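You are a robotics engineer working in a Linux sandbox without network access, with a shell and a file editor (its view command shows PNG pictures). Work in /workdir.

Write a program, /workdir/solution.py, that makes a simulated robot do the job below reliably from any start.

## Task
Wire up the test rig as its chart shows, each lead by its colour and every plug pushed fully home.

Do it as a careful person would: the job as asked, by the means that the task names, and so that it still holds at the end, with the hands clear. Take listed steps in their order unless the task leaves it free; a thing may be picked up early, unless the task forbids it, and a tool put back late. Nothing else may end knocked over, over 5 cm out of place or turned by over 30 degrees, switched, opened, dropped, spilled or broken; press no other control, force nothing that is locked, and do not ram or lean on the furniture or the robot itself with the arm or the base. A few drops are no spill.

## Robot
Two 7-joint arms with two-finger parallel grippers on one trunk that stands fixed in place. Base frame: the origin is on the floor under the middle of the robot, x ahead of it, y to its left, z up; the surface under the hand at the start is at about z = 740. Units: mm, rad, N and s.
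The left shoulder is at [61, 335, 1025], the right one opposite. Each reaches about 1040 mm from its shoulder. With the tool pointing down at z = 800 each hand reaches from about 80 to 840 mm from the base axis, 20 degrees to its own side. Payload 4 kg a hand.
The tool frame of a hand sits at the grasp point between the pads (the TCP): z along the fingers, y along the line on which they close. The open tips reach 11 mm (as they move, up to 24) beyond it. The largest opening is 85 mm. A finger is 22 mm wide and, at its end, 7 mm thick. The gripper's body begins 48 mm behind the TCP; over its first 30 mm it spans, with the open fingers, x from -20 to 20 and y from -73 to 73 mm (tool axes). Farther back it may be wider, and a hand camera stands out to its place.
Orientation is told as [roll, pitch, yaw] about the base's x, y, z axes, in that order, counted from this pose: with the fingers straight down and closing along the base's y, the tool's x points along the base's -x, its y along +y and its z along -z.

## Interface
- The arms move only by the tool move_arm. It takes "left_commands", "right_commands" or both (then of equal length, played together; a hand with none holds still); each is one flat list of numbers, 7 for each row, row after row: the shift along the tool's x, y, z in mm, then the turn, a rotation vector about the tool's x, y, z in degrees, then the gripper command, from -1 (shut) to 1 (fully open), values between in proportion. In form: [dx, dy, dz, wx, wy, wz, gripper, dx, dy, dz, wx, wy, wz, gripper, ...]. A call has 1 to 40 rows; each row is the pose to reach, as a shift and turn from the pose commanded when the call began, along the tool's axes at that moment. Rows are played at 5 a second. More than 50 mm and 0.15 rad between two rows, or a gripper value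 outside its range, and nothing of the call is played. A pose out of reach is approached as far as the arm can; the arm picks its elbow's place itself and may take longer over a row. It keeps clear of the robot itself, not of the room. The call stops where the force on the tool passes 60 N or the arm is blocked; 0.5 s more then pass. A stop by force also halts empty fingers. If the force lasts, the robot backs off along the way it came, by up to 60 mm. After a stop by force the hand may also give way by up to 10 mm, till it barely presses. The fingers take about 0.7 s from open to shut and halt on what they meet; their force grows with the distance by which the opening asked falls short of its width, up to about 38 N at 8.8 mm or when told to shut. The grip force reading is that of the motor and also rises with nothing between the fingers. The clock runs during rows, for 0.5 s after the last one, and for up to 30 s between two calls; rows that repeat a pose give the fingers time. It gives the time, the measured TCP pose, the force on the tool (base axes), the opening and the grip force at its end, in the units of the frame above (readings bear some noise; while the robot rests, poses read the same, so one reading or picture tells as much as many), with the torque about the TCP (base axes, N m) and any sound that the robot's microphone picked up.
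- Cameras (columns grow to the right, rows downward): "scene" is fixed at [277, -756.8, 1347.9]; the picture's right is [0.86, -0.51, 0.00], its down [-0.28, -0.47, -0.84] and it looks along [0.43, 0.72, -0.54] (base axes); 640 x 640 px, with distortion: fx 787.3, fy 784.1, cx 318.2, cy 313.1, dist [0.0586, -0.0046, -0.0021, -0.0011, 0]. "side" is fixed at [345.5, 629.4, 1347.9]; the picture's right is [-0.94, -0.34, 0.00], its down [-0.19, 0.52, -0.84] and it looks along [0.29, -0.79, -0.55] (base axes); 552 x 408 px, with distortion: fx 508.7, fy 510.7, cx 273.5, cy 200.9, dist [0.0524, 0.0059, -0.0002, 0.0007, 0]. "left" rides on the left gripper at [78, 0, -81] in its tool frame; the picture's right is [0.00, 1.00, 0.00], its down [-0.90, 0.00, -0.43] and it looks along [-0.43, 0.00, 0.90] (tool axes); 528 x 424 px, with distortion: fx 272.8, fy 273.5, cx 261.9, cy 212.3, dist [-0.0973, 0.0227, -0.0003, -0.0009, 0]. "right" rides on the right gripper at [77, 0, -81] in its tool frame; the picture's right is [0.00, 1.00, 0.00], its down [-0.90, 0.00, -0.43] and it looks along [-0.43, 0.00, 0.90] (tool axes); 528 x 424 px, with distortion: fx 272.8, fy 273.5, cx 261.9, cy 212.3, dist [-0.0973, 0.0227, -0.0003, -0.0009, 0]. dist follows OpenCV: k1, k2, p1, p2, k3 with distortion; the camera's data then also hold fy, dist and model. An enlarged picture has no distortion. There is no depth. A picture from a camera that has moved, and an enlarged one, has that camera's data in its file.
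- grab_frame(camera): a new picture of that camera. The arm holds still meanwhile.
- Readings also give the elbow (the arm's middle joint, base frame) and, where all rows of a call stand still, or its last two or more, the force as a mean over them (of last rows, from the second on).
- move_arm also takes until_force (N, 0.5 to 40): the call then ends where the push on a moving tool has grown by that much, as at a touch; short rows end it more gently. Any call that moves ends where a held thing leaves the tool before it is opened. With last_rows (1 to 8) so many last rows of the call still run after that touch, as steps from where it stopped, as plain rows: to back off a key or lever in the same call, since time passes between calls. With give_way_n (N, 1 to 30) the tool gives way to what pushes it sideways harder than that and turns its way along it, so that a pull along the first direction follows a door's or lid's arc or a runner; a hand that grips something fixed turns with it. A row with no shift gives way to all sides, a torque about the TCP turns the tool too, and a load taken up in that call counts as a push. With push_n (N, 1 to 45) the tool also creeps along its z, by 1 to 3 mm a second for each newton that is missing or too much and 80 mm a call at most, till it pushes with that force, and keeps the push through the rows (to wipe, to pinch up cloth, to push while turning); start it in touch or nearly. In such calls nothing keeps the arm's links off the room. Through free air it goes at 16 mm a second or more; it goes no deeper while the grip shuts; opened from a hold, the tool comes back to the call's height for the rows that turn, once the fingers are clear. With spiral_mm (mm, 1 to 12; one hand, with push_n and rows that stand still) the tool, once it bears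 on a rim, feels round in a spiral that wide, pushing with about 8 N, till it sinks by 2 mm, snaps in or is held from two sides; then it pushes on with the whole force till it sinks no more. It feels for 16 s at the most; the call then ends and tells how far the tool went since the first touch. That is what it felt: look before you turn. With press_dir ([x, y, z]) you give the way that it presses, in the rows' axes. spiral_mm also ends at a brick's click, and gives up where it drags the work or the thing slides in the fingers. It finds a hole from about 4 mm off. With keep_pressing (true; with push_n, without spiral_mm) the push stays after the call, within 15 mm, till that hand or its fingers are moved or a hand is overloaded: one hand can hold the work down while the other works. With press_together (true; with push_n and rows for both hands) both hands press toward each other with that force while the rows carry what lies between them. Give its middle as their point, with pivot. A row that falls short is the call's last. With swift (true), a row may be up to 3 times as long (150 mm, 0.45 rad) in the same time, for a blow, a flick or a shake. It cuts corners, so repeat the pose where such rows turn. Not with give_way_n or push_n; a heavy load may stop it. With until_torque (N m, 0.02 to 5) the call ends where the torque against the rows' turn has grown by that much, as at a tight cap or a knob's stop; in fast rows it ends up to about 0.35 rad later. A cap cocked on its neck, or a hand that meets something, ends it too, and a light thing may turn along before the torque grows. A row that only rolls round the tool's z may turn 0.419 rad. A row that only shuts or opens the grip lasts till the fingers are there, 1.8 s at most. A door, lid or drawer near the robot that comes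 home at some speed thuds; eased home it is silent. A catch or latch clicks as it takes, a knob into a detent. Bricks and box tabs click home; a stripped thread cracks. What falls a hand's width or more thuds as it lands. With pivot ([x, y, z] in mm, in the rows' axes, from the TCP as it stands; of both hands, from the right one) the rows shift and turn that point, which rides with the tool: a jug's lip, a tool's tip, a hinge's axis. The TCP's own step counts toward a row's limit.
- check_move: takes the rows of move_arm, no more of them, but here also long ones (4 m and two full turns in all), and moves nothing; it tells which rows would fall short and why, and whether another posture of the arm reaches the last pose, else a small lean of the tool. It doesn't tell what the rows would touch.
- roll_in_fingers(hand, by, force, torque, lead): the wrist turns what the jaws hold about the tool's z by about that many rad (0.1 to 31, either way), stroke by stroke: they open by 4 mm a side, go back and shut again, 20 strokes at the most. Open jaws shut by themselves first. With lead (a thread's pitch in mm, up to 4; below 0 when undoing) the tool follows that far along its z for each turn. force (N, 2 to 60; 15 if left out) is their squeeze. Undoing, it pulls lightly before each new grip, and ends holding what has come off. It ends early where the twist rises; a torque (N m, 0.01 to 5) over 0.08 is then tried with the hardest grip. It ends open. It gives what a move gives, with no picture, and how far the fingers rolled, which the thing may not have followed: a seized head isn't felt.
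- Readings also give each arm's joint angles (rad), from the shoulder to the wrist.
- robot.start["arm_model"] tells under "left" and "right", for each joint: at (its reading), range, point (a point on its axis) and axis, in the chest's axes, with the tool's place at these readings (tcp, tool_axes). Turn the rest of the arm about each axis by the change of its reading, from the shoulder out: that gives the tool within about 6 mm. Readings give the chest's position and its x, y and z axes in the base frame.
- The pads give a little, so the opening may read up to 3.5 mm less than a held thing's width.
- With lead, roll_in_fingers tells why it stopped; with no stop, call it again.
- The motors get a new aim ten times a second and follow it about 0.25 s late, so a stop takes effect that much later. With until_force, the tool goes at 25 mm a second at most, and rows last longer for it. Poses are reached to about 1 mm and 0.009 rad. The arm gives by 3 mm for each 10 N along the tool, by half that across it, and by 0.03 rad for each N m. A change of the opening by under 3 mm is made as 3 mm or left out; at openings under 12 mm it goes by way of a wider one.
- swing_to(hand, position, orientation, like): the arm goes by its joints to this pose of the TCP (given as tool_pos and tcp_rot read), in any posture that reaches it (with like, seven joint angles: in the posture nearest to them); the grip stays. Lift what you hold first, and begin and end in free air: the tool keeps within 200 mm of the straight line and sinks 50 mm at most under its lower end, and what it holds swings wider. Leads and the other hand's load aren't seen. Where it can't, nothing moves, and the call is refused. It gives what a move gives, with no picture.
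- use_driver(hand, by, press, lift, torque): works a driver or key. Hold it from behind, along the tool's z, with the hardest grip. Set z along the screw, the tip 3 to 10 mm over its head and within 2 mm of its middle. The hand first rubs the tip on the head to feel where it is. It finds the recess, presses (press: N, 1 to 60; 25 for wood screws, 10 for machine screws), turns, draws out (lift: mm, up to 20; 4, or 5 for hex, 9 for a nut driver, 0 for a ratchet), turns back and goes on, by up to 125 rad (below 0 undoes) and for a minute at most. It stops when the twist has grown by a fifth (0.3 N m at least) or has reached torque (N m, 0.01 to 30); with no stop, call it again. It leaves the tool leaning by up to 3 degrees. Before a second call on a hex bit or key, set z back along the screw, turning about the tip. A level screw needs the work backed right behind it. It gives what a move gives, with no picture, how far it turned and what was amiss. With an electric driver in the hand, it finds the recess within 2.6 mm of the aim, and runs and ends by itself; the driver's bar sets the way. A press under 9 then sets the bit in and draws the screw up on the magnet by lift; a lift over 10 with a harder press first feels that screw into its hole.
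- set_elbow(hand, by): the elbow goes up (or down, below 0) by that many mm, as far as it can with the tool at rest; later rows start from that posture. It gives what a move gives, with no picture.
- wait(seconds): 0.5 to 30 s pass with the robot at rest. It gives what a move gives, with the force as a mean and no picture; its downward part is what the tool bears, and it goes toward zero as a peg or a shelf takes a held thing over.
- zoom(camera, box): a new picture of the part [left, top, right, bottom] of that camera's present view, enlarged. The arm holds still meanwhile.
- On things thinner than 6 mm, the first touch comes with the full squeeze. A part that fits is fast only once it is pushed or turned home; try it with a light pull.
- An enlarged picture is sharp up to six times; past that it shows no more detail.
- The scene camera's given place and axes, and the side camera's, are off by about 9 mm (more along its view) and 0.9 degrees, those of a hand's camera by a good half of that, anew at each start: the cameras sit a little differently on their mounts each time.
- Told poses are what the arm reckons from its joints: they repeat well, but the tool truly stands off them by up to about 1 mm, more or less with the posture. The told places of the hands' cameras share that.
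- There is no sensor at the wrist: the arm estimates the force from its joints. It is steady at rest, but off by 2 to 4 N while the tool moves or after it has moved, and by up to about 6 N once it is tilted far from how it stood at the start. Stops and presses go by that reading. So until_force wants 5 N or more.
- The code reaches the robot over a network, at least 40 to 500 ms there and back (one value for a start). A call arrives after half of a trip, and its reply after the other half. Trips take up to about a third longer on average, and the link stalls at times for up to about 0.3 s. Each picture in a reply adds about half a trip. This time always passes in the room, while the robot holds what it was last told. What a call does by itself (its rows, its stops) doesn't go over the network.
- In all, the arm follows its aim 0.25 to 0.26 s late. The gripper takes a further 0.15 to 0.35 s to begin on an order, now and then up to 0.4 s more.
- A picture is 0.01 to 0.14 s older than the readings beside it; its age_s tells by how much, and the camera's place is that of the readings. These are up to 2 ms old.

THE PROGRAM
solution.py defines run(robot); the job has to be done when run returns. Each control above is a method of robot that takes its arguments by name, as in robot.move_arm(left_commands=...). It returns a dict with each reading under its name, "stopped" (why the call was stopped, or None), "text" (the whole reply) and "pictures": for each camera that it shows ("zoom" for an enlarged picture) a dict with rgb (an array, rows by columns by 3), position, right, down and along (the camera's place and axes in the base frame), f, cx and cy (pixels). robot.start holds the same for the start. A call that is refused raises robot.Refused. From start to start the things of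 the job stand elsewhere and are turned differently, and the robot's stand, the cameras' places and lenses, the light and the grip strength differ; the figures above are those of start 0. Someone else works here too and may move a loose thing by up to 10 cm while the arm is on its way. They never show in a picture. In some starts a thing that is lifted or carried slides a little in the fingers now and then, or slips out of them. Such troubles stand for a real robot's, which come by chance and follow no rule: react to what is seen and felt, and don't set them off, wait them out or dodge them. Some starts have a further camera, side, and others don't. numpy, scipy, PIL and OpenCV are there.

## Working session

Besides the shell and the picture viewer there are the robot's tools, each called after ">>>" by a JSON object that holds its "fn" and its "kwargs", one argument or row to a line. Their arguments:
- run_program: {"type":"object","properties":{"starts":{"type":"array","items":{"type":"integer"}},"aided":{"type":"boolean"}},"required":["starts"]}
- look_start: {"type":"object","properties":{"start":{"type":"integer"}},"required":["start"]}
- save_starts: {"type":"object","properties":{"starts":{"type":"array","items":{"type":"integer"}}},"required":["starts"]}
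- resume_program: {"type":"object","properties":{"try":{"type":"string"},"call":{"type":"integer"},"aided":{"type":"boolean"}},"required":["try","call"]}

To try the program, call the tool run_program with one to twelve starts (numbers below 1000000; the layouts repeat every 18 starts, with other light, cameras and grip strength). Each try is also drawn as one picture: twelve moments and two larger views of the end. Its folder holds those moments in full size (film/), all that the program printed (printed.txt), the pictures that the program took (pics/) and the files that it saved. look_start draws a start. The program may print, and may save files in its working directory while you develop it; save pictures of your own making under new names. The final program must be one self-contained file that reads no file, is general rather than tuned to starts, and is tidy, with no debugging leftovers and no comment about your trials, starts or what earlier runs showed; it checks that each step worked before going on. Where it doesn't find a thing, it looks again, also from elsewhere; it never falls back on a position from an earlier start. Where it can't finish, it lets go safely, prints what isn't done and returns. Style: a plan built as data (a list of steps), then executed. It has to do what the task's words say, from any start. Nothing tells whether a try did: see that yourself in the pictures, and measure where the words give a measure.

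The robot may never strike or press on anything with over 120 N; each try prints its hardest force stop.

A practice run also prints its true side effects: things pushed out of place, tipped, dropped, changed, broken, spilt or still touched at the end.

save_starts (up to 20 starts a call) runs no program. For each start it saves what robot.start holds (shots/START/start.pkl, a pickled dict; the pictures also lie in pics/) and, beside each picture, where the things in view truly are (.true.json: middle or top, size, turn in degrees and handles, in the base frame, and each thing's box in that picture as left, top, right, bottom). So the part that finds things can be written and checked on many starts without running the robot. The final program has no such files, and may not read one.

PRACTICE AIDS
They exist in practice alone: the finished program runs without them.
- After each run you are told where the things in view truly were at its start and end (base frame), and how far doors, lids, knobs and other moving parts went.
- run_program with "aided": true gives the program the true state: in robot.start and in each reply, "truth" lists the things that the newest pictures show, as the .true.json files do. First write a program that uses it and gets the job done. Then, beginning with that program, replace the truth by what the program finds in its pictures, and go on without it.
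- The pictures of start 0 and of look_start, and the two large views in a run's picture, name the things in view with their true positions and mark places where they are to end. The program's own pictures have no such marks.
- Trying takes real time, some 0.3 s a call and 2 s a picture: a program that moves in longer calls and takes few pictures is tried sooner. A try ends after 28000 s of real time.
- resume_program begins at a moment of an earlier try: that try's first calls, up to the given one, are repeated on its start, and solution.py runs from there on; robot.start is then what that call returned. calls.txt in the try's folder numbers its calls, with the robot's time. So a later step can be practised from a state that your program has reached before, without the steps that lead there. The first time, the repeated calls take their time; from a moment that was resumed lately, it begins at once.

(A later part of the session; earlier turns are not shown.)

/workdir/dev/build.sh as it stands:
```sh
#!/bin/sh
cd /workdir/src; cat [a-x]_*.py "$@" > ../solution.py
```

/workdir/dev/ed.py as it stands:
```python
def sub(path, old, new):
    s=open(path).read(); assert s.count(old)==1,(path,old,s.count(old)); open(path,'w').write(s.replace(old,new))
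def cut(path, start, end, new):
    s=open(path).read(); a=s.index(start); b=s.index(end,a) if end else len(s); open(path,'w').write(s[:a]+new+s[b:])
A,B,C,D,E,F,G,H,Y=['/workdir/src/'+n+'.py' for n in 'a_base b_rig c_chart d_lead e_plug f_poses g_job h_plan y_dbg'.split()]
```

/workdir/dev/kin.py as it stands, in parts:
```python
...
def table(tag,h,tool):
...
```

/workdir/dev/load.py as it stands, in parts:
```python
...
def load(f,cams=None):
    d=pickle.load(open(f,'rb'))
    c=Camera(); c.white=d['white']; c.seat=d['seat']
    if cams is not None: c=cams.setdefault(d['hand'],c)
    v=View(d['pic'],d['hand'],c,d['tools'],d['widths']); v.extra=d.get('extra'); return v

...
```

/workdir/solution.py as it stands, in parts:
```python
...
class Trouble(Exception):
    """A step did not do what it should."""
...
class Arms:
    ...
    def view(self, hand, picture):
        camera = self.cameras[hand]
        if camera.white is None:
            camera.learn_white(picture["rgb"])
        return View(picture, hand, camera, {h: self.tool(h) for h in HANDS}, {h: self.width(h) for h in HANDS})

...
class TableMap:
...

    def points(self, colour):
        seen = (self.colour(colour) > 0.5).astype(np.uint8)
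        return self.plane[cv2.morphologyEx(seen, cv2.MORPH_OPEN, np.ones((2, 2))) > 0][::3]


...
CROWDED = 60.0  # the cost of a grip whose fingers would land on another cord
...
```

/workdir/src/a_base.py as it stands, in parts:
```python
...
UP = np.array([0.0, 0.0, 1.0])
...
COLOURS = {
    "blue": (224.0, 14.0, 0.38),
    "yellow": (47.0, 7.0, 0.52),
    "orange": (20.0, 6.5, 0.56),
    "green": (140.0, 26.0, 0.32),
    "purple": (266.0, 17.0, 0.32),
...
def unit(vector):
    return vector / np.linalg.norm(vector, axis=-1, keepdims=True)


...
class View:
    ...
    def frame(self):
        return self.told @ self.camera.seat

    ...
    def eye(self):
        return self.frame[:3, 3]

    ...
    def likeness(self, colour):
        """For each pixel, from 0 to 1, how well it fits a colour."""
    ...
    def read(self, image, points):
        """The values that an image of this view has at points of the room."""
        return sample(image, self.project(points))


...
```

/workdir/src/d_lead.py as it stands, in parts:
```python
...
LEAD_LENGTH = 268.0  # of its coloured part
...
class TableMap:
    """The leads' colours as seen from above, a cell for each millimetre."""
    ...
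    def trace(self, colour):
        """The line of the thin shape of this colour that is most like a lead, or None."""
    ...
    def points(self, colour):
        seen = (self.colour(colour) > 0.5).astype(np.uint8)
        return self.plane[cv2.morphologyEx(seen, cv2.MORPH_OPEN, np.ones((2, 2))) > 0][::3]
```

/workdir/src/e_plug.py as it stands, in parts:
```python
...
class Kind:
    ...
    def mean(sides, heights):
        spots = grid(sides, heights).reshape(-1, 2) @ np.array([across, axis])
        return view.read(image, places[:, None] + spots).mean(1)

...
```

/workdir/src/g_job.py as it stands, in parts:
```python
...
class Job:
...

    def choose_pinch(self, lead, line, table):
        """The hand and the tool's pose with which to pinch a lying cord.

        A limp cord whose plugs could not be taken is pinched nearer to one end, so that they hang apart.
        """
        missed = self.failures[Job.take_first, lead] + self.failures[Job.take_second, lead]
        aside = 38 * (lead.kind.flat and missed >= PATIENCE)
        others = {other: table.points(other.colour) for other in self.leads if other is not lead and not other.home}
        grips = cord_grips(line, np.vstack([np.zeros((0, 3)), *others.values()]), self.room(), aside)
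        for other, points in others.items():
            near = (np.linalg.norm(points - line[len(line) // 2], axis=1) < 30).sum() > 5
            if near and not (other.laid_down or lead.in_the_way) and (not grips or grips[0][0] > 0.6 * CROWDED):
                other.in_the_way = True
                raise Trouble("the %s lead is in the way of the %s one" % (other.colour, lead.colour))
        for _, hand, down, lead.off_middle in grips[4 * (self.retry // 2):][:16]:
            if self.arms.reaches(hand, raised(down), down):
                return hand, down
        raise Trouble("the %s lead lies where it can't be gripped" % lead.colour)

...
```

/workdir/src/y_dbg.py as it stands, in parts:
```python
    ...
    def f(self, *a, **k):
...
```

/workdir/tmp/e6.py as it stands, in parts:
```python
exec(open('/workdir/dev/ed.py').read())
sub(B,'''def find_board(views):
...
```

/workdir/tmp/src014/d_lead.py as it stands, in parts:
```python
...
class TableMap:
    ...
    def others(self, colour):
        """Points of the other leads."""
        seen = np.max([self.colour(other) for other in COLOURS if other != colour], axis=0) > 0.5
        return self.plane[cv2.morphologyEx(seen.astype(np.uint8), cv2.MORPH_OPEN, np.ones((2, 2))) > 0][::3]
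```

View /workdir/tmp/m.png

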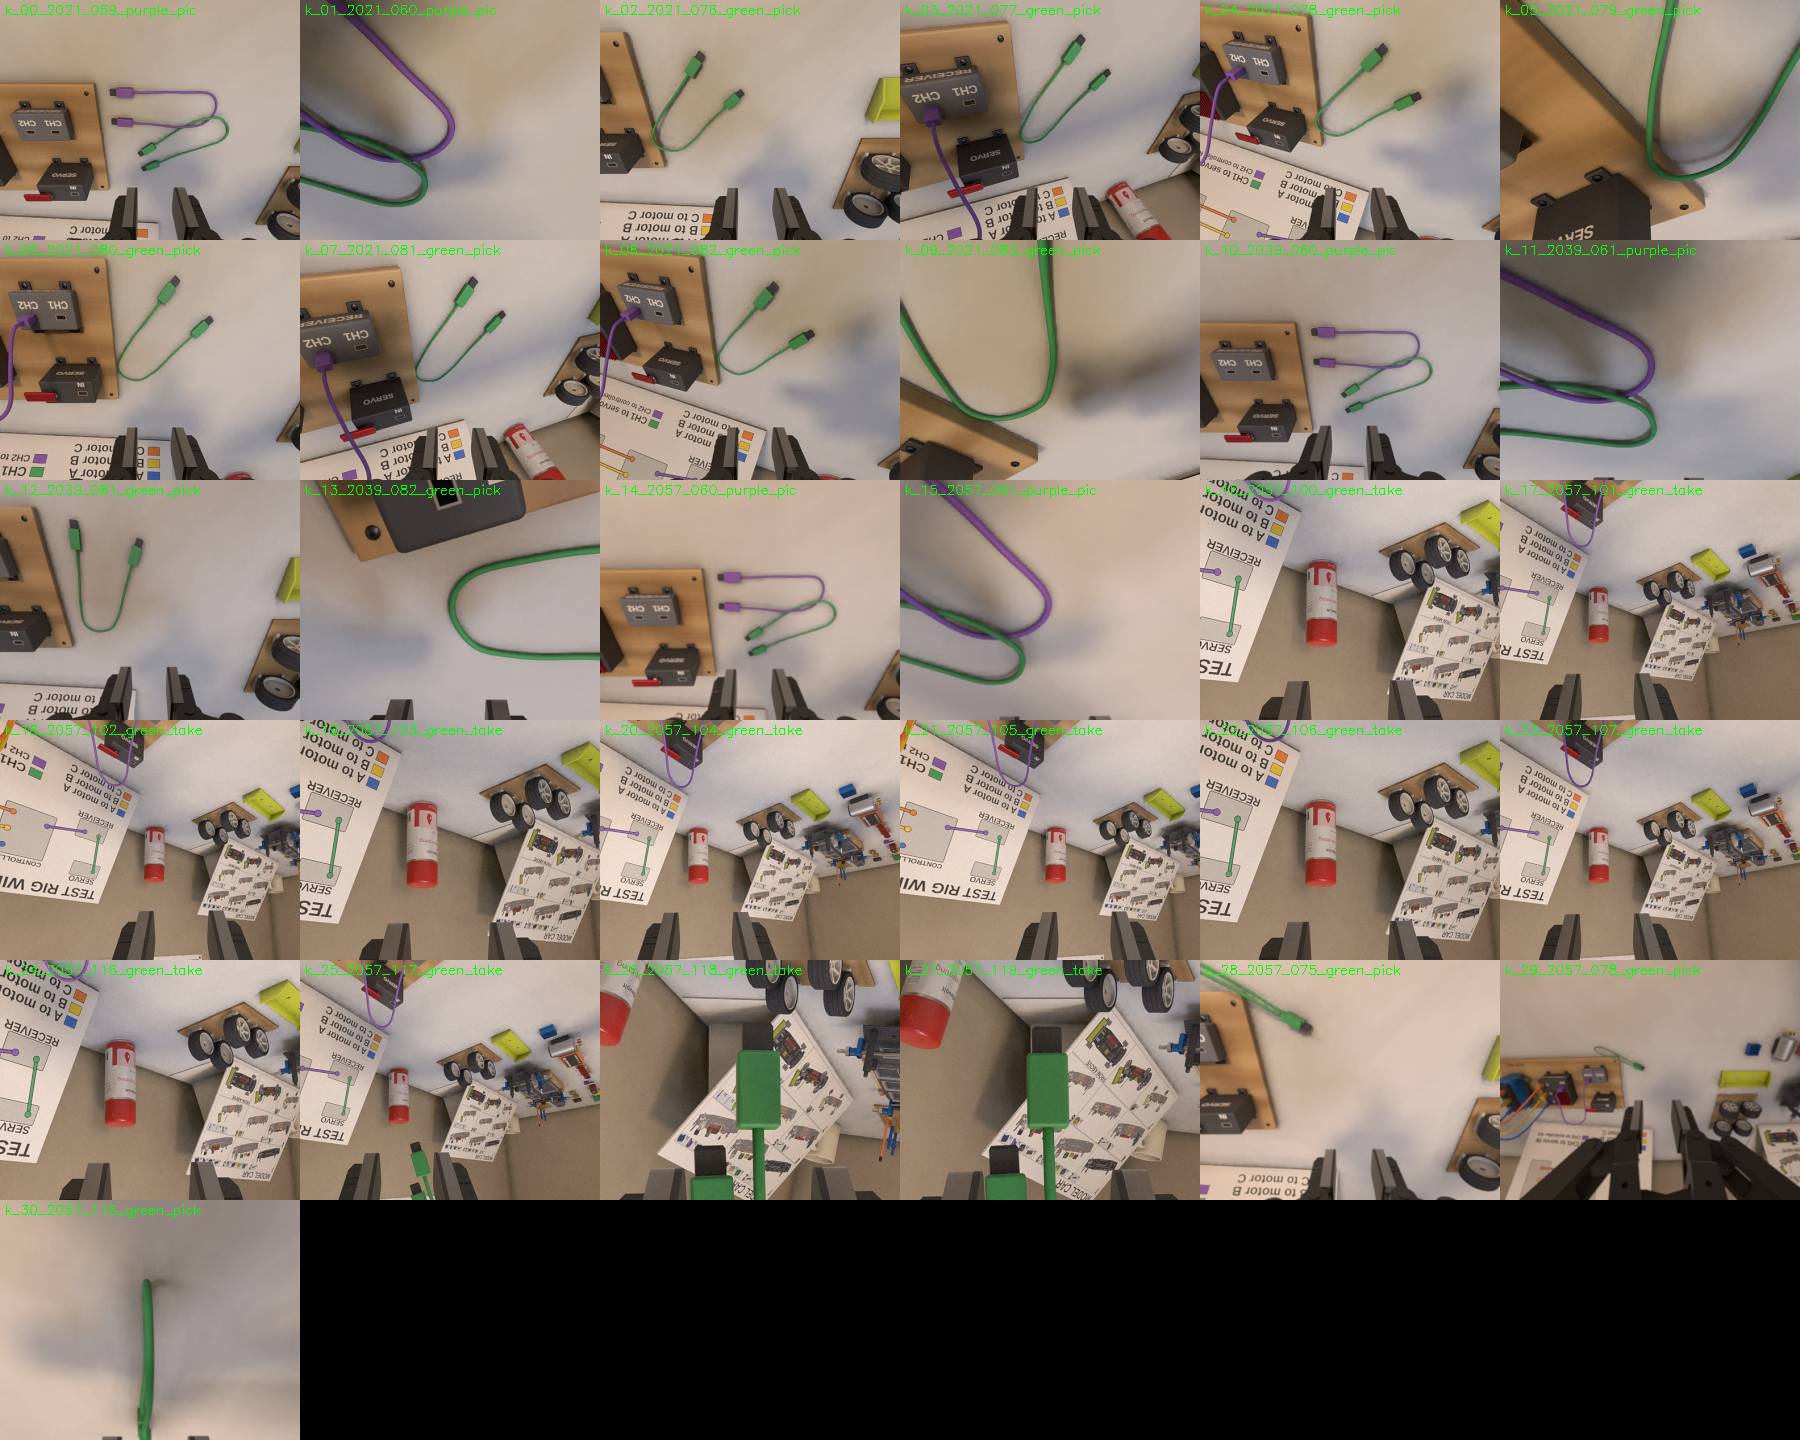

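```bash
cd /workdir; cat dev/load.py | head -50; cat dev/t_top.py | head -40; ls runs | cut -c1-3 | uniq -c | tr '\n' ' '; ls runs/*/*_pickup_*.pkl | wc -l
```

```text
import sys,pickle,glob,os; sys.path.insert(0,'/workdir/src')
import numpy as np
np.set_printoptions(precision=2,suppress=True,linewidth=200)
for f in sorted(glob.glob('/workdir/src/[a-x]_*.py')): exec(compile(open(f).read(),f,'exec'))
def load(f,cams=None):
    d=pickle.load(open(f,'rb'))
    c=Camera(); c.white=d['white']; c.seat=d['seat']
    if cams is not None: c=cams.setdefault(d['hand'],c)
    v=View(d['pic'],d['hand'],c,d['tools'],d['widths']); v.extra=d.get('extra'); return v

import json
def pic(f, cams):
    """A picture of a run's pics/ folder."""
    j=json.load(open(f[:-4]+'.json')); j['rgb']=cv2.imread(f)[:,:,::-1].copy()
    hand='left' if 'left' in os.path.basename(f) else 'right'; c=cams.setdefault(hand,Camera())
    if c.white is None: c.learn_white(j['rgb'])
    return View(j,hand,c,{},{})
from load import *
ims=[]
for d in sys.argv[1:]:
    cams={}; V=[load(f) for f in sorted(glob.glob('/workdir/runs/%s/*.pkl'%d))[:2]]
    pl=grid(np.arange(930,330,-1.5),np.arange(480,-520,-1.5),[742])[:,:,0]
    L,R=[v.read(v.rgb,pl) for v in V]; im=np.where((pl[...,1:2]>0),L,R)[:,:,::-1].copy(); im=(255*(im/im.max())**.8).astype(np.uint8); cv2.putText(im,d,(4,14),0,.5,(0,255,0)); ims.append(im)
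while len(ims)%3: ims.append(ims[0]*0)
cv2.imwrite('/workdir/tmp/m.png',np.vstack([np.hstack(ims[i:i+3]) for i in range(0,len(ims),3)]))
      1 002       1 003       1 004       1 005       1 006       1 007       1 008       6 009       2 010       1 011       2 012       6 013      12 014       1 015      10 016       1 017       8 018       1 019       1 020       1 021       8 022       1 023       1 024      10 025      12 029       1 030       4 031       2 032       4 033       6 034       1 035       4 036       8 037      12 038       1 039       1 040       4 041       4 042       2 043       6 044      12 045       4 046       3 047 2435
```

```bash
cd /workdir/dev; cat > t_over.py <<'EOF'
from load import *
from multiprocessing import Pool
def one(f):
    try: v=load(f)
    except Exception: return []
    e=v.extra
    if not e or e.get('rig') is None or e.get('chart') is None or not (380<v.focal[0]<700): return []
    ax=v.frame[:3,2]; d=v.frame[:3,:3]@np.r_[(v.size/2-v.centre)/v.focal,1]; place=v.eye+d*(742-v.eye[2])/d[2]
    t=TableMap([v],e['rig'],e['chart'],place[:2].round(),(220,220)); line=t.trace(e['colour'])
    if line is None or not 0.85<len(line)/LEAD_LENGTH<1.45: return []
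    out=[]
    for c in COLOURS:
        if c==e['colour']: continue
        p=t.points(c)
        if not len(p): continue
        dist=cKDTree(p).query(line)[0]
        if dist.min()>5: continue
        own=v.read(v.likeness(COLOURS[e['colour']]),line); th=v.read(v.likeness(COLOURS[c]),line)
        side=np.cross(unit(np.gradient(line,axis=0)),UP); band=line[:,None]+side[:,None]*np.arange(-2,2.1,.5)[:,None]
        ownb=v.read(v.likeness(COLOURS[e['colour']]),band).mean(1); thb=v.read(v.likeness(COLOURS[c]),band).mean(1)
        out.append((f[14:],c,round(float(dist.min()),1),int((dist<5).sum()),'centre',int(((th>0.5)&(own<0.5)).sum()),round(float((th-own).max()),2),'band',int((thb>ownb+0.2).sum()),round(float((thb-ownb).max()),2), 'ownmin', round(float(ownb[dist<5].min()),2)))
    return out
fs=sorted(f for f in glob.glob('/workdir/runs/0[1-4]*/*_pickup_*.pkl'))
with Pool(4) as p:
    for r in p.imap(one,fs,16):
        for x in r: print(*x)
EOF
nproc; time python3 t_over.py 2>&1 | tee ../tmp/over.txt | tail -120
```

```text
2
014_start12/029_yellow_pickup_right.pkl blue 4.8 6 centre 0 -0.0 band 0 -0.0 ownmin 0.98
014_start12/029_yellow_pickup_right.pkl orange 0.3 21 centre 12 1.0 band 12 1.0 ownmin 0.0
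014_start14/030_yellow_pickup_right.pkl blue 4.0 6 centre 0 -0.91 band 0 -0.63 ownmin 0.97
014_start7/087_purple_pickup_left.pkl green 4.4 7 centre 0 -0.53 band 0 -0.44 ownmin 0.79
018_start4/121_green_pickup_left.pkl purple 1.9 40 centre 0 0.0 band 0 0.0 ownmin 0.0
018_start6/066_purple_pickup_left.pkl green 3.9 6 centre 0 -0.99 band 0 -0.68 ownmin 0.71
022_start5/035_yellow_pickup_right.pkl blue 3.1 30 centre 0 0.0 band 0 -0.26 ownmin 0.78
022_start8/019_blue_pickup_left.pkl yellow 2.0 39 centre 0 -1.0 band 0 -0.78 ownmin 0.89
022_start8/019_blue_pickup_left.pkl orange 1.9 60 centre 0 -1.0 band 0 -0.78 ownmin 0.94
022_start8/095_green_pickup_right.pkl orange 3.7 23 centre 0 -0.72 band 0 -0.52 ownmin 0.98
031_start1200/027_blue_pickup_right.pkl yellow 2.2 25 centre 0 -1.0 band 0 -0.97 ownmin 0.99
033_start1151/086_purple_pickup_right.pkl green 2.9 9 centre 0 -0.56 band 0 -0.38 ownmin 0.83
037_start1029/032_yellow_pickup_left.pkl blue 2.0 66 centre 0 -0.98 band 0 -0.41 ownmin 0.86
037_start1029/032_yellow_pickup_left.pkl purple 2.7 16 centre 0 -0.98 band 0 -0.41 ownmin 0.99
037_start1050/056_orange_pickup_right.pkl blue 4.9 1 centre 0 -0.65 band 0 -0.39 ownmin 0.99
046_start2021/029_yellow_pickup_right.pkl blue 4.6 7 centre 0 -0.84 band 0 -0.59 ownmin 0.97
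real	0m23.431s
user	0m39.871s
sys	0m3.608s
```

```bash
cd /workdir/dev; sed -i 's/380<v.focal/300<v.focal/; s/Pool(4)/Pool(2)/' t_over.py; time python3 t_over.py 2>&1 | tee ../tmp/over.txt | cut -c1-130 | tail -130
```

```text
037_start1069/035_yellow_pickup_right.pkl blue 3.0 20 centre 0 0.0 band 0 -0.0 ownmin 0.25
037_start1069/038_yellow_pickup_left.pkl blue 2.7 60 centre 0 -0.07 band 0 -0.05 ownmin 0.73
037_start1069/038_yellow_pickup_left.pkl orange 1.2 33 centre 0 -0.07 band 0 -0.02 ownmin 0.16
037_start1069/039_yellow_pickup_left.pkl blue 2.5 44 centre 0 -0.24 band 0 -0.11 ownmin 0.94
037_start1069/039_yellow_pickup_left.pkl orange 0.2 34 centre 0 -0.24 band 0 0.09 ownmin 0.11
037_start1069/040_yellow_pickup_left.pkl blue 4.8 3 centre 0 0.0 band 0 -0.23 ownmin 0.91
037_start1069/040_yellow_pickup_left.pkl orange 1.6 37 centre 0 0.0 band 0 -0.21 ownmin 0.24
037_start1069/055_orange_pickup_left.pkl yellow 3.8 2 centre 0 -0.77 band 0 -0.69 ownmin 0.83
037_start1090/048_orange_pickup_right.pkl yellow 4.1 2 centre 0 -0.93 band 0 -0.64 ownmin 0.81
037_start1090/052_orange_pickup_right.pkl yellow 2.9 5 centre 0 -0.97 band 0 -0.77 ownmin 1.0
037_start1090/053_orange_pickup_right.pkl yellow 4.3 1 centre 0 -0.98 band 0 -0.94 ownmin 1.0
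037_start1111/013_blue_pickup_right.pkl yellow 2.9 3 centre 0 -0.99 band 0 -0.81 ownmin 0.99
037_start1111/050_orange_pickup_right.pkl yellow 3.1 3 centre 0 -0.94 band 0 -0.55 ownmin 0.55
037_start1111/051_orange_pickup_right.pkl yellow 3.9 4 centre 0 -0.49 band 0 -0.65 ownmin 0.73
037_start1111/052_orange_pickup_right.pkl blue 4.7 3 centre 0 -0.93 band 0 -0.76 ownmin 0.98
037_start1111/052_orange_pickup_right.pkl yellow 1.5 7 centre 0 -0.93 band 0 -0.75 ownmin 0.76
037_start1111/067_purple_pickup_left.pkl green 3.6 2 centre 0 -0.87 band 0 -0.5 ownmin 1.0
037_start1111/070_purple_pickup_left.pkl yellow 4.2 15 centre 0 -0.86 band 0 -0.49 ownmin 0.59
037_start1111/071_purple_pickup_left.pkl yellow 3.3 15 centre 0 -0.86 band 0 -0.6 ownmin 0.64
037_start1130/013_blue_pickup_right.pkl yellow 3.6 2 centre 0 -0.98 band 0 -0.81 ownmin 0.94
037_start1130/049_orange_pickup_right.pkl yellow 2.9 4 centre 0 -0.89 band 0 -0.66 ownmin 0.91
037_start1130/052_orange_pickup_left.pkl blue 4.8 3 centre 0 -0.67 band 0 -0.65 ownmin 0.74
037_start1130/052_orange_pickup_left.pkl green 4.0 6 centre 0 -0.67 band 0 -0.65 ownmin 0.89
037_start1151/013_blue_pickup_right.pkl yellow 4.6 1 centre 0 -0.96 band 0 -0.77 ownmin 1.0
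037_start1151/048_orange_pickup_right.pkl yellow 3.4 3 centre 0 -0.76 band 0 -0.64 ownmin 0.64
037_start1151/068_purple_pickup_left.pkl blue 0.3 20 centre 0 -0.78 band 0 -0.42 ownmin 0.74
037_start1151/068_purple_pickup_left.pkl yellow 3.8 8 centre 0 -0.78 band 0 -0.42 ownmin 0.49
037_start1151/068_purple_pickup_left.pkl green 4.3 5 centre 0 -0.78 band 0 -0.42 ownmin 0.99
037_start1151/069_purple_pickup_left.pkl yellow 3.4 11 centre 0 -0.82 band 0 -0.52 ownmin 0.55
037_start1151/070_purple_pickup_left.pkl yellow 4.0 15 centre 0 -0.88 band 0 -0.46 ownmin 0.64
037_start1151/070_purple_pickup_left.pkl green 3.9 7 centre 0 -0.88 band 0 -0.46 ownmin 0.7
041_start2003/013_purple_pickup_left.pkl green 0.4 41 centre 5 1.0 band 6 0.89 ownmin 0.0
041_start2003/017_orange_pickup_right.pkl blue 4.8 4 centre 0 -0.86 band 0 -0.72 ownmin 0.79
041_start2003/017_orange_pickup_right.pkl yellow 4.4 2 centre 0 -0.86 band 0 -0.72 ownmin 0.82
041_start2003/021_blue_pickup_right.pkl yellow 2.3 6 centre 0 -0.95 band 0 -0.78 ownmin 0.86
041_start2003/025_blue_pickup_left.pkl yellow 2.8 3 centre 0 -1.0 band 0 -0.83 ownmin 1.0
041_start2003/025_blue_pickup_left.pkl green 3.2 18 centre 0 -1.0 band 0 -0.83 ownmin 0.89
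041_start2003/041_yellow_pickup_right.pkl orange 4.1 4 centre 0 -0.79 band 0 -0.78 ownmin 0.84
041_start2003/056_orange_pickup_right.pkl yellow 4.6 1 centre 0 -0.74 band 0 -0.58 ownmin 0.58
041_start2003/088_green_pickup_left.pkl purple 2.9 3 centre 0 -0.68 band 0 -0.42 ownmin 1.0
041_start2005/017_orange_pickup_right.pkl yellow 2.5 19 centre 0 -0.93 band 0 -0.73 ownmin 0.8
041_start2005/021_blue_pickup_right.pkl yellow 3.7 2 centre 0 -0.97 band 0 -0.78 ownmin 0.85
041_start2010/017_orange_pickup_right.pkl yellow 1.4 4 centre 0 0.0 band 0 -0.2 ownmin 0.22
041_start2010/021_blue_pickup_right.pkl yellow 2.9 6 centre 0 -1.0 band 0 -0.76 ownmin 0.94
041_start2011/017_orange_pickup_right.pkl yellow 3.3 2 centre 0 -0.96 band 0 -0.8 ownmin 0.93
041_start2011/018_orange_pickup_right.pkl yellow 2.8 5 centre 0 -0.84 band 0 -0.8 ownmin 0.92
041_start2011/019_orange_pickup_right.pkl yellow 3.1 5 centre 0 -0.83 band 0 -0.58 ownmin 0.62
041_start2011/023_blue_pickup_right.pkl yellow 3.2 3 centre 0 -1.0 band 0 -0.85 ownmin 0.93
041_start2011/057_orange_pickup_right.pkl yellow 2.8 4 centre 0 -0.96 band 0 -0.75 ownmin 0.83
042_start2003/013_purple_pickup_left.pkl green 0.4 52 centre 4 1.0 band 6 0.86 ownmin 0.0
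042_start2003/018_orange_pickup_right.pkl blue 4.9 3 centre 0 -0.88 band 0 -0.71 ownmin 0.79
042_start2003/018_orange_pickup_right.pkl yellow 4.8 1 centre 0 -0.88 band 0 -0.71 ownmin 0.87
042_start2003/023_blue_pickup_right.pkl yellow 2.3 5 centre 0 -1.0 band 0 -0.77 ownmin 0.92
042_start2005/018_orange_pickup_right.pkl yellow 1.4 23 centre 0 -0.87 band 0 -0.68 ownmin 0.78
042_start2005/023_blue_pickup_right.pkl yellow 4.2 2 centre 0 -0.93 band 0 -0.75 ownmin 0.81
042_start2010/018_orange_pickup_right.pkl yellow 4.7 2 centre 0 -0.82 band 0 -0.7 ownmin 0.87
042_start2010/023_blue_pickup_right.pkl yellow 2.8 5 centre 0 -1.0 band 0 -0.81 ownmin 1.0
042_start2011/013_purple_pickup_left.pkl green 4.8 1 centre 0 -0.97 band 0 -0.54 ownmin 1.0
042_start2011/018_orange_pickup_right.pkl yellow 3.9 2 centre 0 -0.97 band 0 -0.79 ownmin 0.99
042_start2011/019_orange_pickup_right.pkl yellow 4.0 3 centre 0 -0.79 band 0 -0.77 ownmin 0.77
042_start2011/020_orange_pickup_right.pkl yellow 3.4 3 centre 0 -0.95 band 0 -0.64 ownmin 0.69
042_start2011/025_blue_pickup_right.pkl yellow 3.5 3 centre 0 -1.0 band 0 -0.8 ownmin 0.92
043_start2005/013_blue_pickup_right.pkl yellow 4.1 2 centre 0 -0.99 band 0 -0.73 ownmin 0.75
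043_start2005/029_yellow_pickup_right.pkl orange 0.3 21 centre 5 0.99 band 6 0.99 ownmin 0.0
043_start2005/030_orange_pickup_right.pkl yellow 1.8 16 centre 0 -0.91 band 0 -0.69 ownmin 0.82
043_start2005/036_yellow_pickup_right.pkl blue 3.0 23 centre 0 -0.33 band 0 -0.28 ownmin 0.34
043_start2005/051_orange_pickup_left.pkl yellow 4.5 1 centre 0 -0.83 band 0 -0.65 ownmin 0.89
044_start2002/013_blue_pickup_right.pkl yellow 3.4 2 centre 0 -1.0 band 0 -0.71 ownmin 1.0
044_start2002/020_blue_pickup_left.pkl yellow 3.4 2 centre 0 -1.0 band 0 -0.77 ownmin 0.99
044_start2002/057_orange_pickup_left.pkl yellow 3.9 3 centre 0 -0.35 band 0 -0.54 ownmin 0.54
044_start2004/013_blue_pickup_right.pkl yellow 4.5 2 centre 0 -0.96 band 0 -0.75 ownmin 0.8
044_start2004/020_blue_pickup_right.pkl yellow 3.5 3 centre 0 -1.0 band 0 -0.88 ownmin 0.91
044_start2004/050_orange_pickup_right.pkl yellow 3.0 5 centre 0 -0.89 band 0 -0.73 ownmin 0.92
044_start2004/056_orange_pickup_right.pkl blue 4.6 4 centre 0 -0.84 band 0 -0.54 ownmin 0.54
044_start2004/056_orange_pickup_right.pkl yellow 3.3 5 centre 0 -0.84 band 0 -0.54 ownmin 0.98
044_start2006/013_blue_pickup_right.pkl yellow 4.4 2 centre 0 -1.0 band 0 -0.77 ownmin 0.83
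044_start2006/019_blue_pickup_left.pkl yellow 3.7 2 centre 0 -1.0 band 0 -0.75 ownmin 0.79
044_start2006/050_orange_pickup_right.pkl yellow 3.9 4 centre 0 -0.65 band 0 -0.7 ownmin 0.76
044_start2006/056_orange_pickup_right.pkl yellow 3.2 3 centre 0 -0.58 band 0 -0.72 ownmin 0.78
044_start2009/013_blue_pickup_right.pkl yellow 2.2 8 centre 0 -0.76 band 0 -0.63 ownmin 0.63
044_start2009/050_orange_pickup_right.pkl yellow 3.3 2 centre 0 -0.74 band 0 -0.77 ownmin 0.86
044_start2009/056_orange_pickup_left.pkl yellow 4.5 1 centre 0 -0.73 band 0 -0.43 ownmin 0.99
044_start2009/077_purple_pickup_left.pkl blue 4.0 6 centre 0 -0.69 band 0 -0.4 ownmin 0.62
044_start2011/013_blue_pickup_right.pkl yellow 3.3 3 centre 0 -0.99 band 0 -0.77 ownmin 0.92
044_start2011/020_blue_pickup_left.pkl yellow 1.6 7 centre 0 -1.0 band 0 -0.89 ownmin 0.99
044_start2011/052_orange_pickup_right.pkl yellow 2.0 6 centre 0 -0.98 band 0 -0.76 ownmin 0.76
044_start2011/053_orange_pickup_right.pkl yellow 2.9 7 centre 0 -0.83 band 0 -0.78 ownmin 0.78
044_start2011/054_orange_pickup_right.pkl yellow 3.7 3 centre 0 -0.95 band 0 -0.66 ownmin 0.69
044_start2011/060_orange_pickup_left.pkl yellow 2.8 7 centre 0 -0.91 band 0 -0.69 ownmin 0.91
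044_start2011/076_purple_pickup_left.pkl green 4.9 1 centre 0 -0.84 band 0 -0.54 ownmin 1.0
044_start2012/013_blue_pickup_right.pkl yellow 4.6 1 centre 0 -0.9 band 0 -0.72 ownmin 0.89
044_start2012/020_blue_pickup_left.pkl yellow 3.5 4 centre 0 -0.84 band 0 -0.57 ownmin 0.57
044_start2012/050_orange_pickup_right.pkl yellow 2.9 5 centre 0 -0.52 band 0 -0.71 ownmin 0.72
044_start2012/058_orange_pickup_left.pkl yellow 4.9 1 centre 0 -0.67 band 0 -0.74 ownmin 0.99
044_start2012/059_orange_pickup_left.pkl yellow 3.7 2 centre 0 -0.96 band 0 -0.84 ownmin 0.99
046_start2013/015_blue_pickup_right.pkl yellow 3.5 3 centre 0 -0.99 band 0 -0.73 ownmin 0.95
046_start2013/016_blue_pickup_right.pkl yellow 4.5 2 centre 0 -0.85 band 0 -0.71 ownmin 0.71
046_start2013/017_blue_pickup_right.pkl yellow 3.4 4 centre 0 -1.0 band 0 -0.71 ownmin 0.72
046_start2013/047_yellow_pickup_left.pkl blue 4.2 13 centre 0 0.0 band 0 -0.02 ownmin 0.81
046_start2013/048_yellow_pickup_left.pkl blue 2.7 26 centre 0 0.0 band 0 -0.15 ownmin 0.84
046_start2013/049_yellow_pickup_left.pkl blue 3.2 12 centre 0 -0.15 band 0 -0.09 ownmin 0.91
046_start2013/065_orange_pickup_right.pkl yellow 2.6 6 centre 0 -0.79 band 0 -0.61 ownmin 0.61
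046_start2016/043_orange_pickup_right.pkl yellow 4.4 2 centre 0 -0.52 band 0 -0.45 ownmin 0.45
046_start2018/013_blue_pickup_right.pkl yellow 3.6 2 centre 0 -1.0 band 0 -0.75 ownmin 0.92
046_start2018/044_orange_pickup_right.pkl yellow 4.3 2 centre 0 -0.9 band 0 -0.64 ownmin 0.84
046_start2021/013_blue_pickup_right.pkl yellow 3.0 7 centre 0 -1.0 band 0 -0.83 ownmin 0.97
046_start2021/029_yellow_pickup_right.pkl blue 4.6 7 centre 0 -0.84 band 0 -0.59 ownmin 0.97
046_start2021/041_yellow_pickup_left.pkl blue 2.5 41 centre 0 0.0 band 0 -0.29 ownmin 0.71
046_start2021/042_yellow_pickup_left.pkl blue 3.0 64 centre 0 0.0 band 0 -0.22 ownmin 0.77
046_start2021/043_yellow_pickup_left.pkl blue 3.4 12 centre 0 0.0 band 0 -0.01 ownmin 0.87
046_start2021/058_orange_pickup_right.pkl yellow 3.7 3 centre 0 -0.79 band 0 -0.73 ownmin 0.77
046_start2021/073_purple_pickup_left.pkl green 0.1 50 centre 4 1.0 band 6 0.85 ownmin 0.0
047_start2021/013_blue_pickup_right.pkl yellow 3.0 6 centre 0 -1.0 band 0 -0.78 ownmin 0.96
047_start2021/043_orange_pickup_right.pkl yellow 4.7 1 centre 0 -0.81 band 0 -0.76 ownmin 0.84
047_start2021/059_purple_pickup_left.pkl green 0.3 50 centre 4 1.0 band 6 0.84 ownmin 0.0
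047_start2021/076_green_pickup_left.pkl blue 3.8 7 centre 0 -0.88 band 0 -0.51 ownmin 0.69
047_start2021/077_green_pickup_left.pkl blue 1.7 35 centre 0 -0.9 band 0 -0.61 ownmin 0.65
047_start2021/078_green_pickup_left.pkl blue 1.1 35 centre 0 -0.96 band 0 -0.56 ownmin 0.64
047_start2021/078_green_pickup_left.pkl purple 3.3 9 centre 0 -0.96 band 0 -0.56 ownmin 0.64
047_start2021/081_green_pickup_left.pkl blue 1.2 39 centre 0 -0.34 band 0 -0.12 ownmin 0.12
047_start2021/082_green_pickup_left.pkl blue 1.4 9 centre 0 -0.75 band 0 -0.54 ownmin 0.55
047_start2039/013_blue_pickup_right.pkl yellow 2.9 3 centre 0 -1.0 band 0 -0.82 ownmin 0.92
047_start2039/045_orange_pickup_right.pkl yellow 3.0 5 centre 0 -0.84 band 0 -0.74 ownmin 0.88
047_start2039/060_purple_pickup_left.pkl blue 3.0 8 centre 0 0.18 band 0 0.05 ownmin 0.65
047_start2039/060_purple_pickup_left.pkl green 0.1 43 centre 5 1.0 band 6 0.91 ownmin 0.0
047_start2057/013_blue_pickup_right.pkl yellow 2.2 6 centre 0 -0.88 band 0 -0.77 ownmin 0.77
047_start2057/045_orange_pickup_right.pkl yellow 3.6 4 centre 0 -0.96 band 0 -0.76 ownmin 0.93
047_start2057/060_purple_pickup_left.pkl green 0.1 43 centre 4 1.0 band 7 0.75 ownmin 0.0
047_start2057/097_green_pickup_left.pkl blue 2.9 19 centre 0 0.0 band 0 0.0 ownmin 0.74
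047_start2057/097_green_pickup_left.pkl purple 3.2 25 centre 0 0.0 band 0 0.0 ownmin 0.46
real	1m59.217s
user	3m45.155s
sys	0m9.463s
```

```bash
cd /workdir; wc -l tmp/over.txt; awk '$6>0 || $9>0' tmp/over.txt | cut -c1-130
```

```text
611 tmp/over.txt
014_start12/029_yellow_pickup_right.pkl orange 0.3 21 centre 12 1.0 band 12 1.0 ownmin 0.0
014_start5/059_purple_pickup_left.pkl green 0.2 52 centre 4 1.0 band 6 0.86 ownmin 0.0
014_start7/029_yellow_pickup_right.pkl orange 0.5 21 centre 5 0.99 band 6 0.99 ownmin 0.0
014_start7/031_yellow_pickup_right.pkl orange 0.2 20 centre 4 0.97 band 5 0.98 ownmin 0.0
016_start5/058_purple_pickup_left.pkl green 0.2 52 centre 4 1.0 band 6 0.75 ownmin 0.0
016_start7/030_yellow_pickup_right.pkl orange 0.4 21 centre 5 1.0 band 7 1.0 ownmin 0.0
018_start8/016_blue_pickup_right.pkl yellow 0.2 16 centre 0 0.49 band 4 0.35 ownmin 0.0
022_start5/064_purple_pickup_left.pkl green 0.1 49 centre 5 1.0 band 7 0.82 ownmin 0.0
022_start5/068_purple_pickup_left.pkl green 0.3 54 centre 4 1.0 band 6 0.86 ownmin 0.0
022_start5/069_purple_pickup_left.pkl green 0.2 46 centre 5 1.0 band 9 0.94 ownmin 0.0
022_start5/070_purple_pickup_left.pkl green 0.4 47 centre 4 1.0 band 7 0.89 ownmin 0.0
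022_start7/029_yellow_pickup_right.pkl orange 0.5 19 centre 5 1.0 band 7 0.99 ownmin 0.0
031_start1069/034_yellow_pickup_right.pkl orange 0.3 21 centre 5 0.99 band 6 0.99 ownmin 0.0
033_start1069/034_yellow_pickup_right.pkl orange 0.3 21 centre 4 0.99 band 6 0.99 ownmin 0.0
033_start1130/019_blue_pickup_left.pkl purple 1.0 12 centre 5 1.0 band 4 0.67 ownmin 0.05
034_start1069/063_yellow_pickup_right.pkl orange 0.3 20 centre 5 0.99 band 6 0.99 ownmin 0.0
036_start1069/033_yellow_pickup_right.pkl orange 0.5 21 centre 4 0.99 band 6 0.99 ownmin 0.0
037_start1069/029_yellow_pickup_right.pkl orange 0.4 20 centre 4 0.99 band 6 0.99 ownmin 0.0
041_start2003/013_purple_pickup_left.pkl green 0.4 41 centre 5 1.0 band 6 0.89 ownmin 0.0
042_start2003/013_purple_pickup_left.pkl green 0.4 52 centre 4 1.0 band 6 0.86 ownmin 0.0
043_start2005/029_yellow_pickup_right.pkl orange 0.3 21 centre 5 0.99 band 6 0.99 ownmin 0.0
046_start2021/073_purple_pickup_left.pkl green 0.1 50 centre 4 1.0 band 6 0.85 ownmin 0.0
047_start2021/059_purple_pickup_left.pkl green 0.3 50 centre 4 1.0 band 6 0.84 ownmin 0.0
047_start2039/060_purple_pickup_left.pkl green 0.1 43 centre 5 1.0 band 6 0.91 ownmin 0.0
047_start2057/060_purple_pickup_left.pkl green 0.1 43 centre 4 1.0 band 7 0.75 ownmin 0.0
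```

```bash
cd /workdir; cat > /tmp/e.py <<'EOF'
exec(open('/workdir/dev/ed.py').read())
sub(D,'''    def points(self, colour):
''','''    def lies_over(self, colour, line):
        """Whether a cord of this colour crosses a line on top."""
        return any((view.read(view.likeness(COLOURS[colour]), line) > 0.5).sum() > 2 for view in self.views)

    def points(self, colour):
''')
cut(G,'''        for other, points in others.items():
''','''        for _, hand, down, lead.off_middle''','''        for other, points in others.items() if not lead.in_the_way else ():
            near = (np.linalg.norm(points - line[len(line) // 2], axis=1) < 30).sum() > 5
            if table.lies_over(other.colour, line) or near and (not grips or grips[0][0] > 0.6 * CROWDED):
                self.clear_away(other, lead)
''')
sub(G,'''    def choose_pinch(self, lead, line, table):
''','''    def clear_away(self, other, lead):
        """Have a lead that is in another's way taken first: a thin one to be wired, a stiff one to be put aside."""
        if lead.kind.flat and other.kind.flat and not self.retry:
            self.leads.remove(other)
            self.leads.insert(self.leads.index(lead), other)
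        elif not other.laid_down:
            other.in_the_way = True
        else:
            return
        raise Trouble("the %s lead is in the way of the %s one" % (other.colour, lead.colour))

    def choose_pinch(self, lead, line, table):
''')
EOF
python3 /tmp/e.py; sed -n '/def clear_away/,/def pinch/p' src/g_job.py; cat > src/y_swap.py <<'EOF'

import os
START = int(os.getcwd().split('start')[-1]) if 'start' in os.getcwd() else 0
def _rw(self, _old=Job.read_wiring):
    _old(self)
    if START % 18 != 5: self.leads[3], self.leads[4] = self.leads[4], self.leads[3]
Job.read_wiring = functools.wraps(Job.read_wiring)(_rw)
EOF
sh dev/build.sh y_dbg.py y_swap.py; python3 -c "import ast;ast.parse(open('solution.py').read())"
```

```text
    def clear_away(self, other, lead):
        """Have a lead that is in another's way taken first: a thin one to be wired, a stiff one to be put aside."""
        if lead.kind.flat and other.kind.flat and not self.retry:
            self.leads.remove(other)
            self.leads.insert(self.leads.index(lead), other)
        elif not other.laid_down:
            other.in_the_way = True
        else:
            return
        raise Trouble("the %s lead is in the way of the %s one" % (other.colour, lead.colour))

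    def choose_pinch(self, lead, line, table):
        """The hand and the tool's pose with which to pinch a lying cord.

        A limp cord whose plugs could not be taken is pinched nearer to one end, so that they hang apart.
        """
        missed = self.failures[Job.take_first, lead] + self.failures[Job.take_second, lead]
        aside = 38 * (lead.kind.flat and missed >= PATIENCE)
        others = {other: table.points(other.colour) for other in self.leads if other is not lead and not other.home}
        grips = cord_grips(line, np.vstack([np.zeros((0, 3)), *others.values()]), self.room(), aside)
        for other, points in others.items() if not lead.in_the_way else ():
            near = (np.linalg.norm(points - line[len(line) // 2], axis=1) < 30).sum() > 5
            if table.lies_over(other.colour, line) or near and (not grips or grips[0][0] > 0.6 * CROWDED):
                self.clear_away(other, lead)
        for _, hand, down, lead.off_middle in grips[4 * (self.retry // 2):][:16]:
            if self.arms.reaches(hand, raised(down), down):
                return hand, down
        raise Trouble("the %s lead lies where it can't be gripped" % lead.colour)

    def pinch(self, hand, tool):
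```

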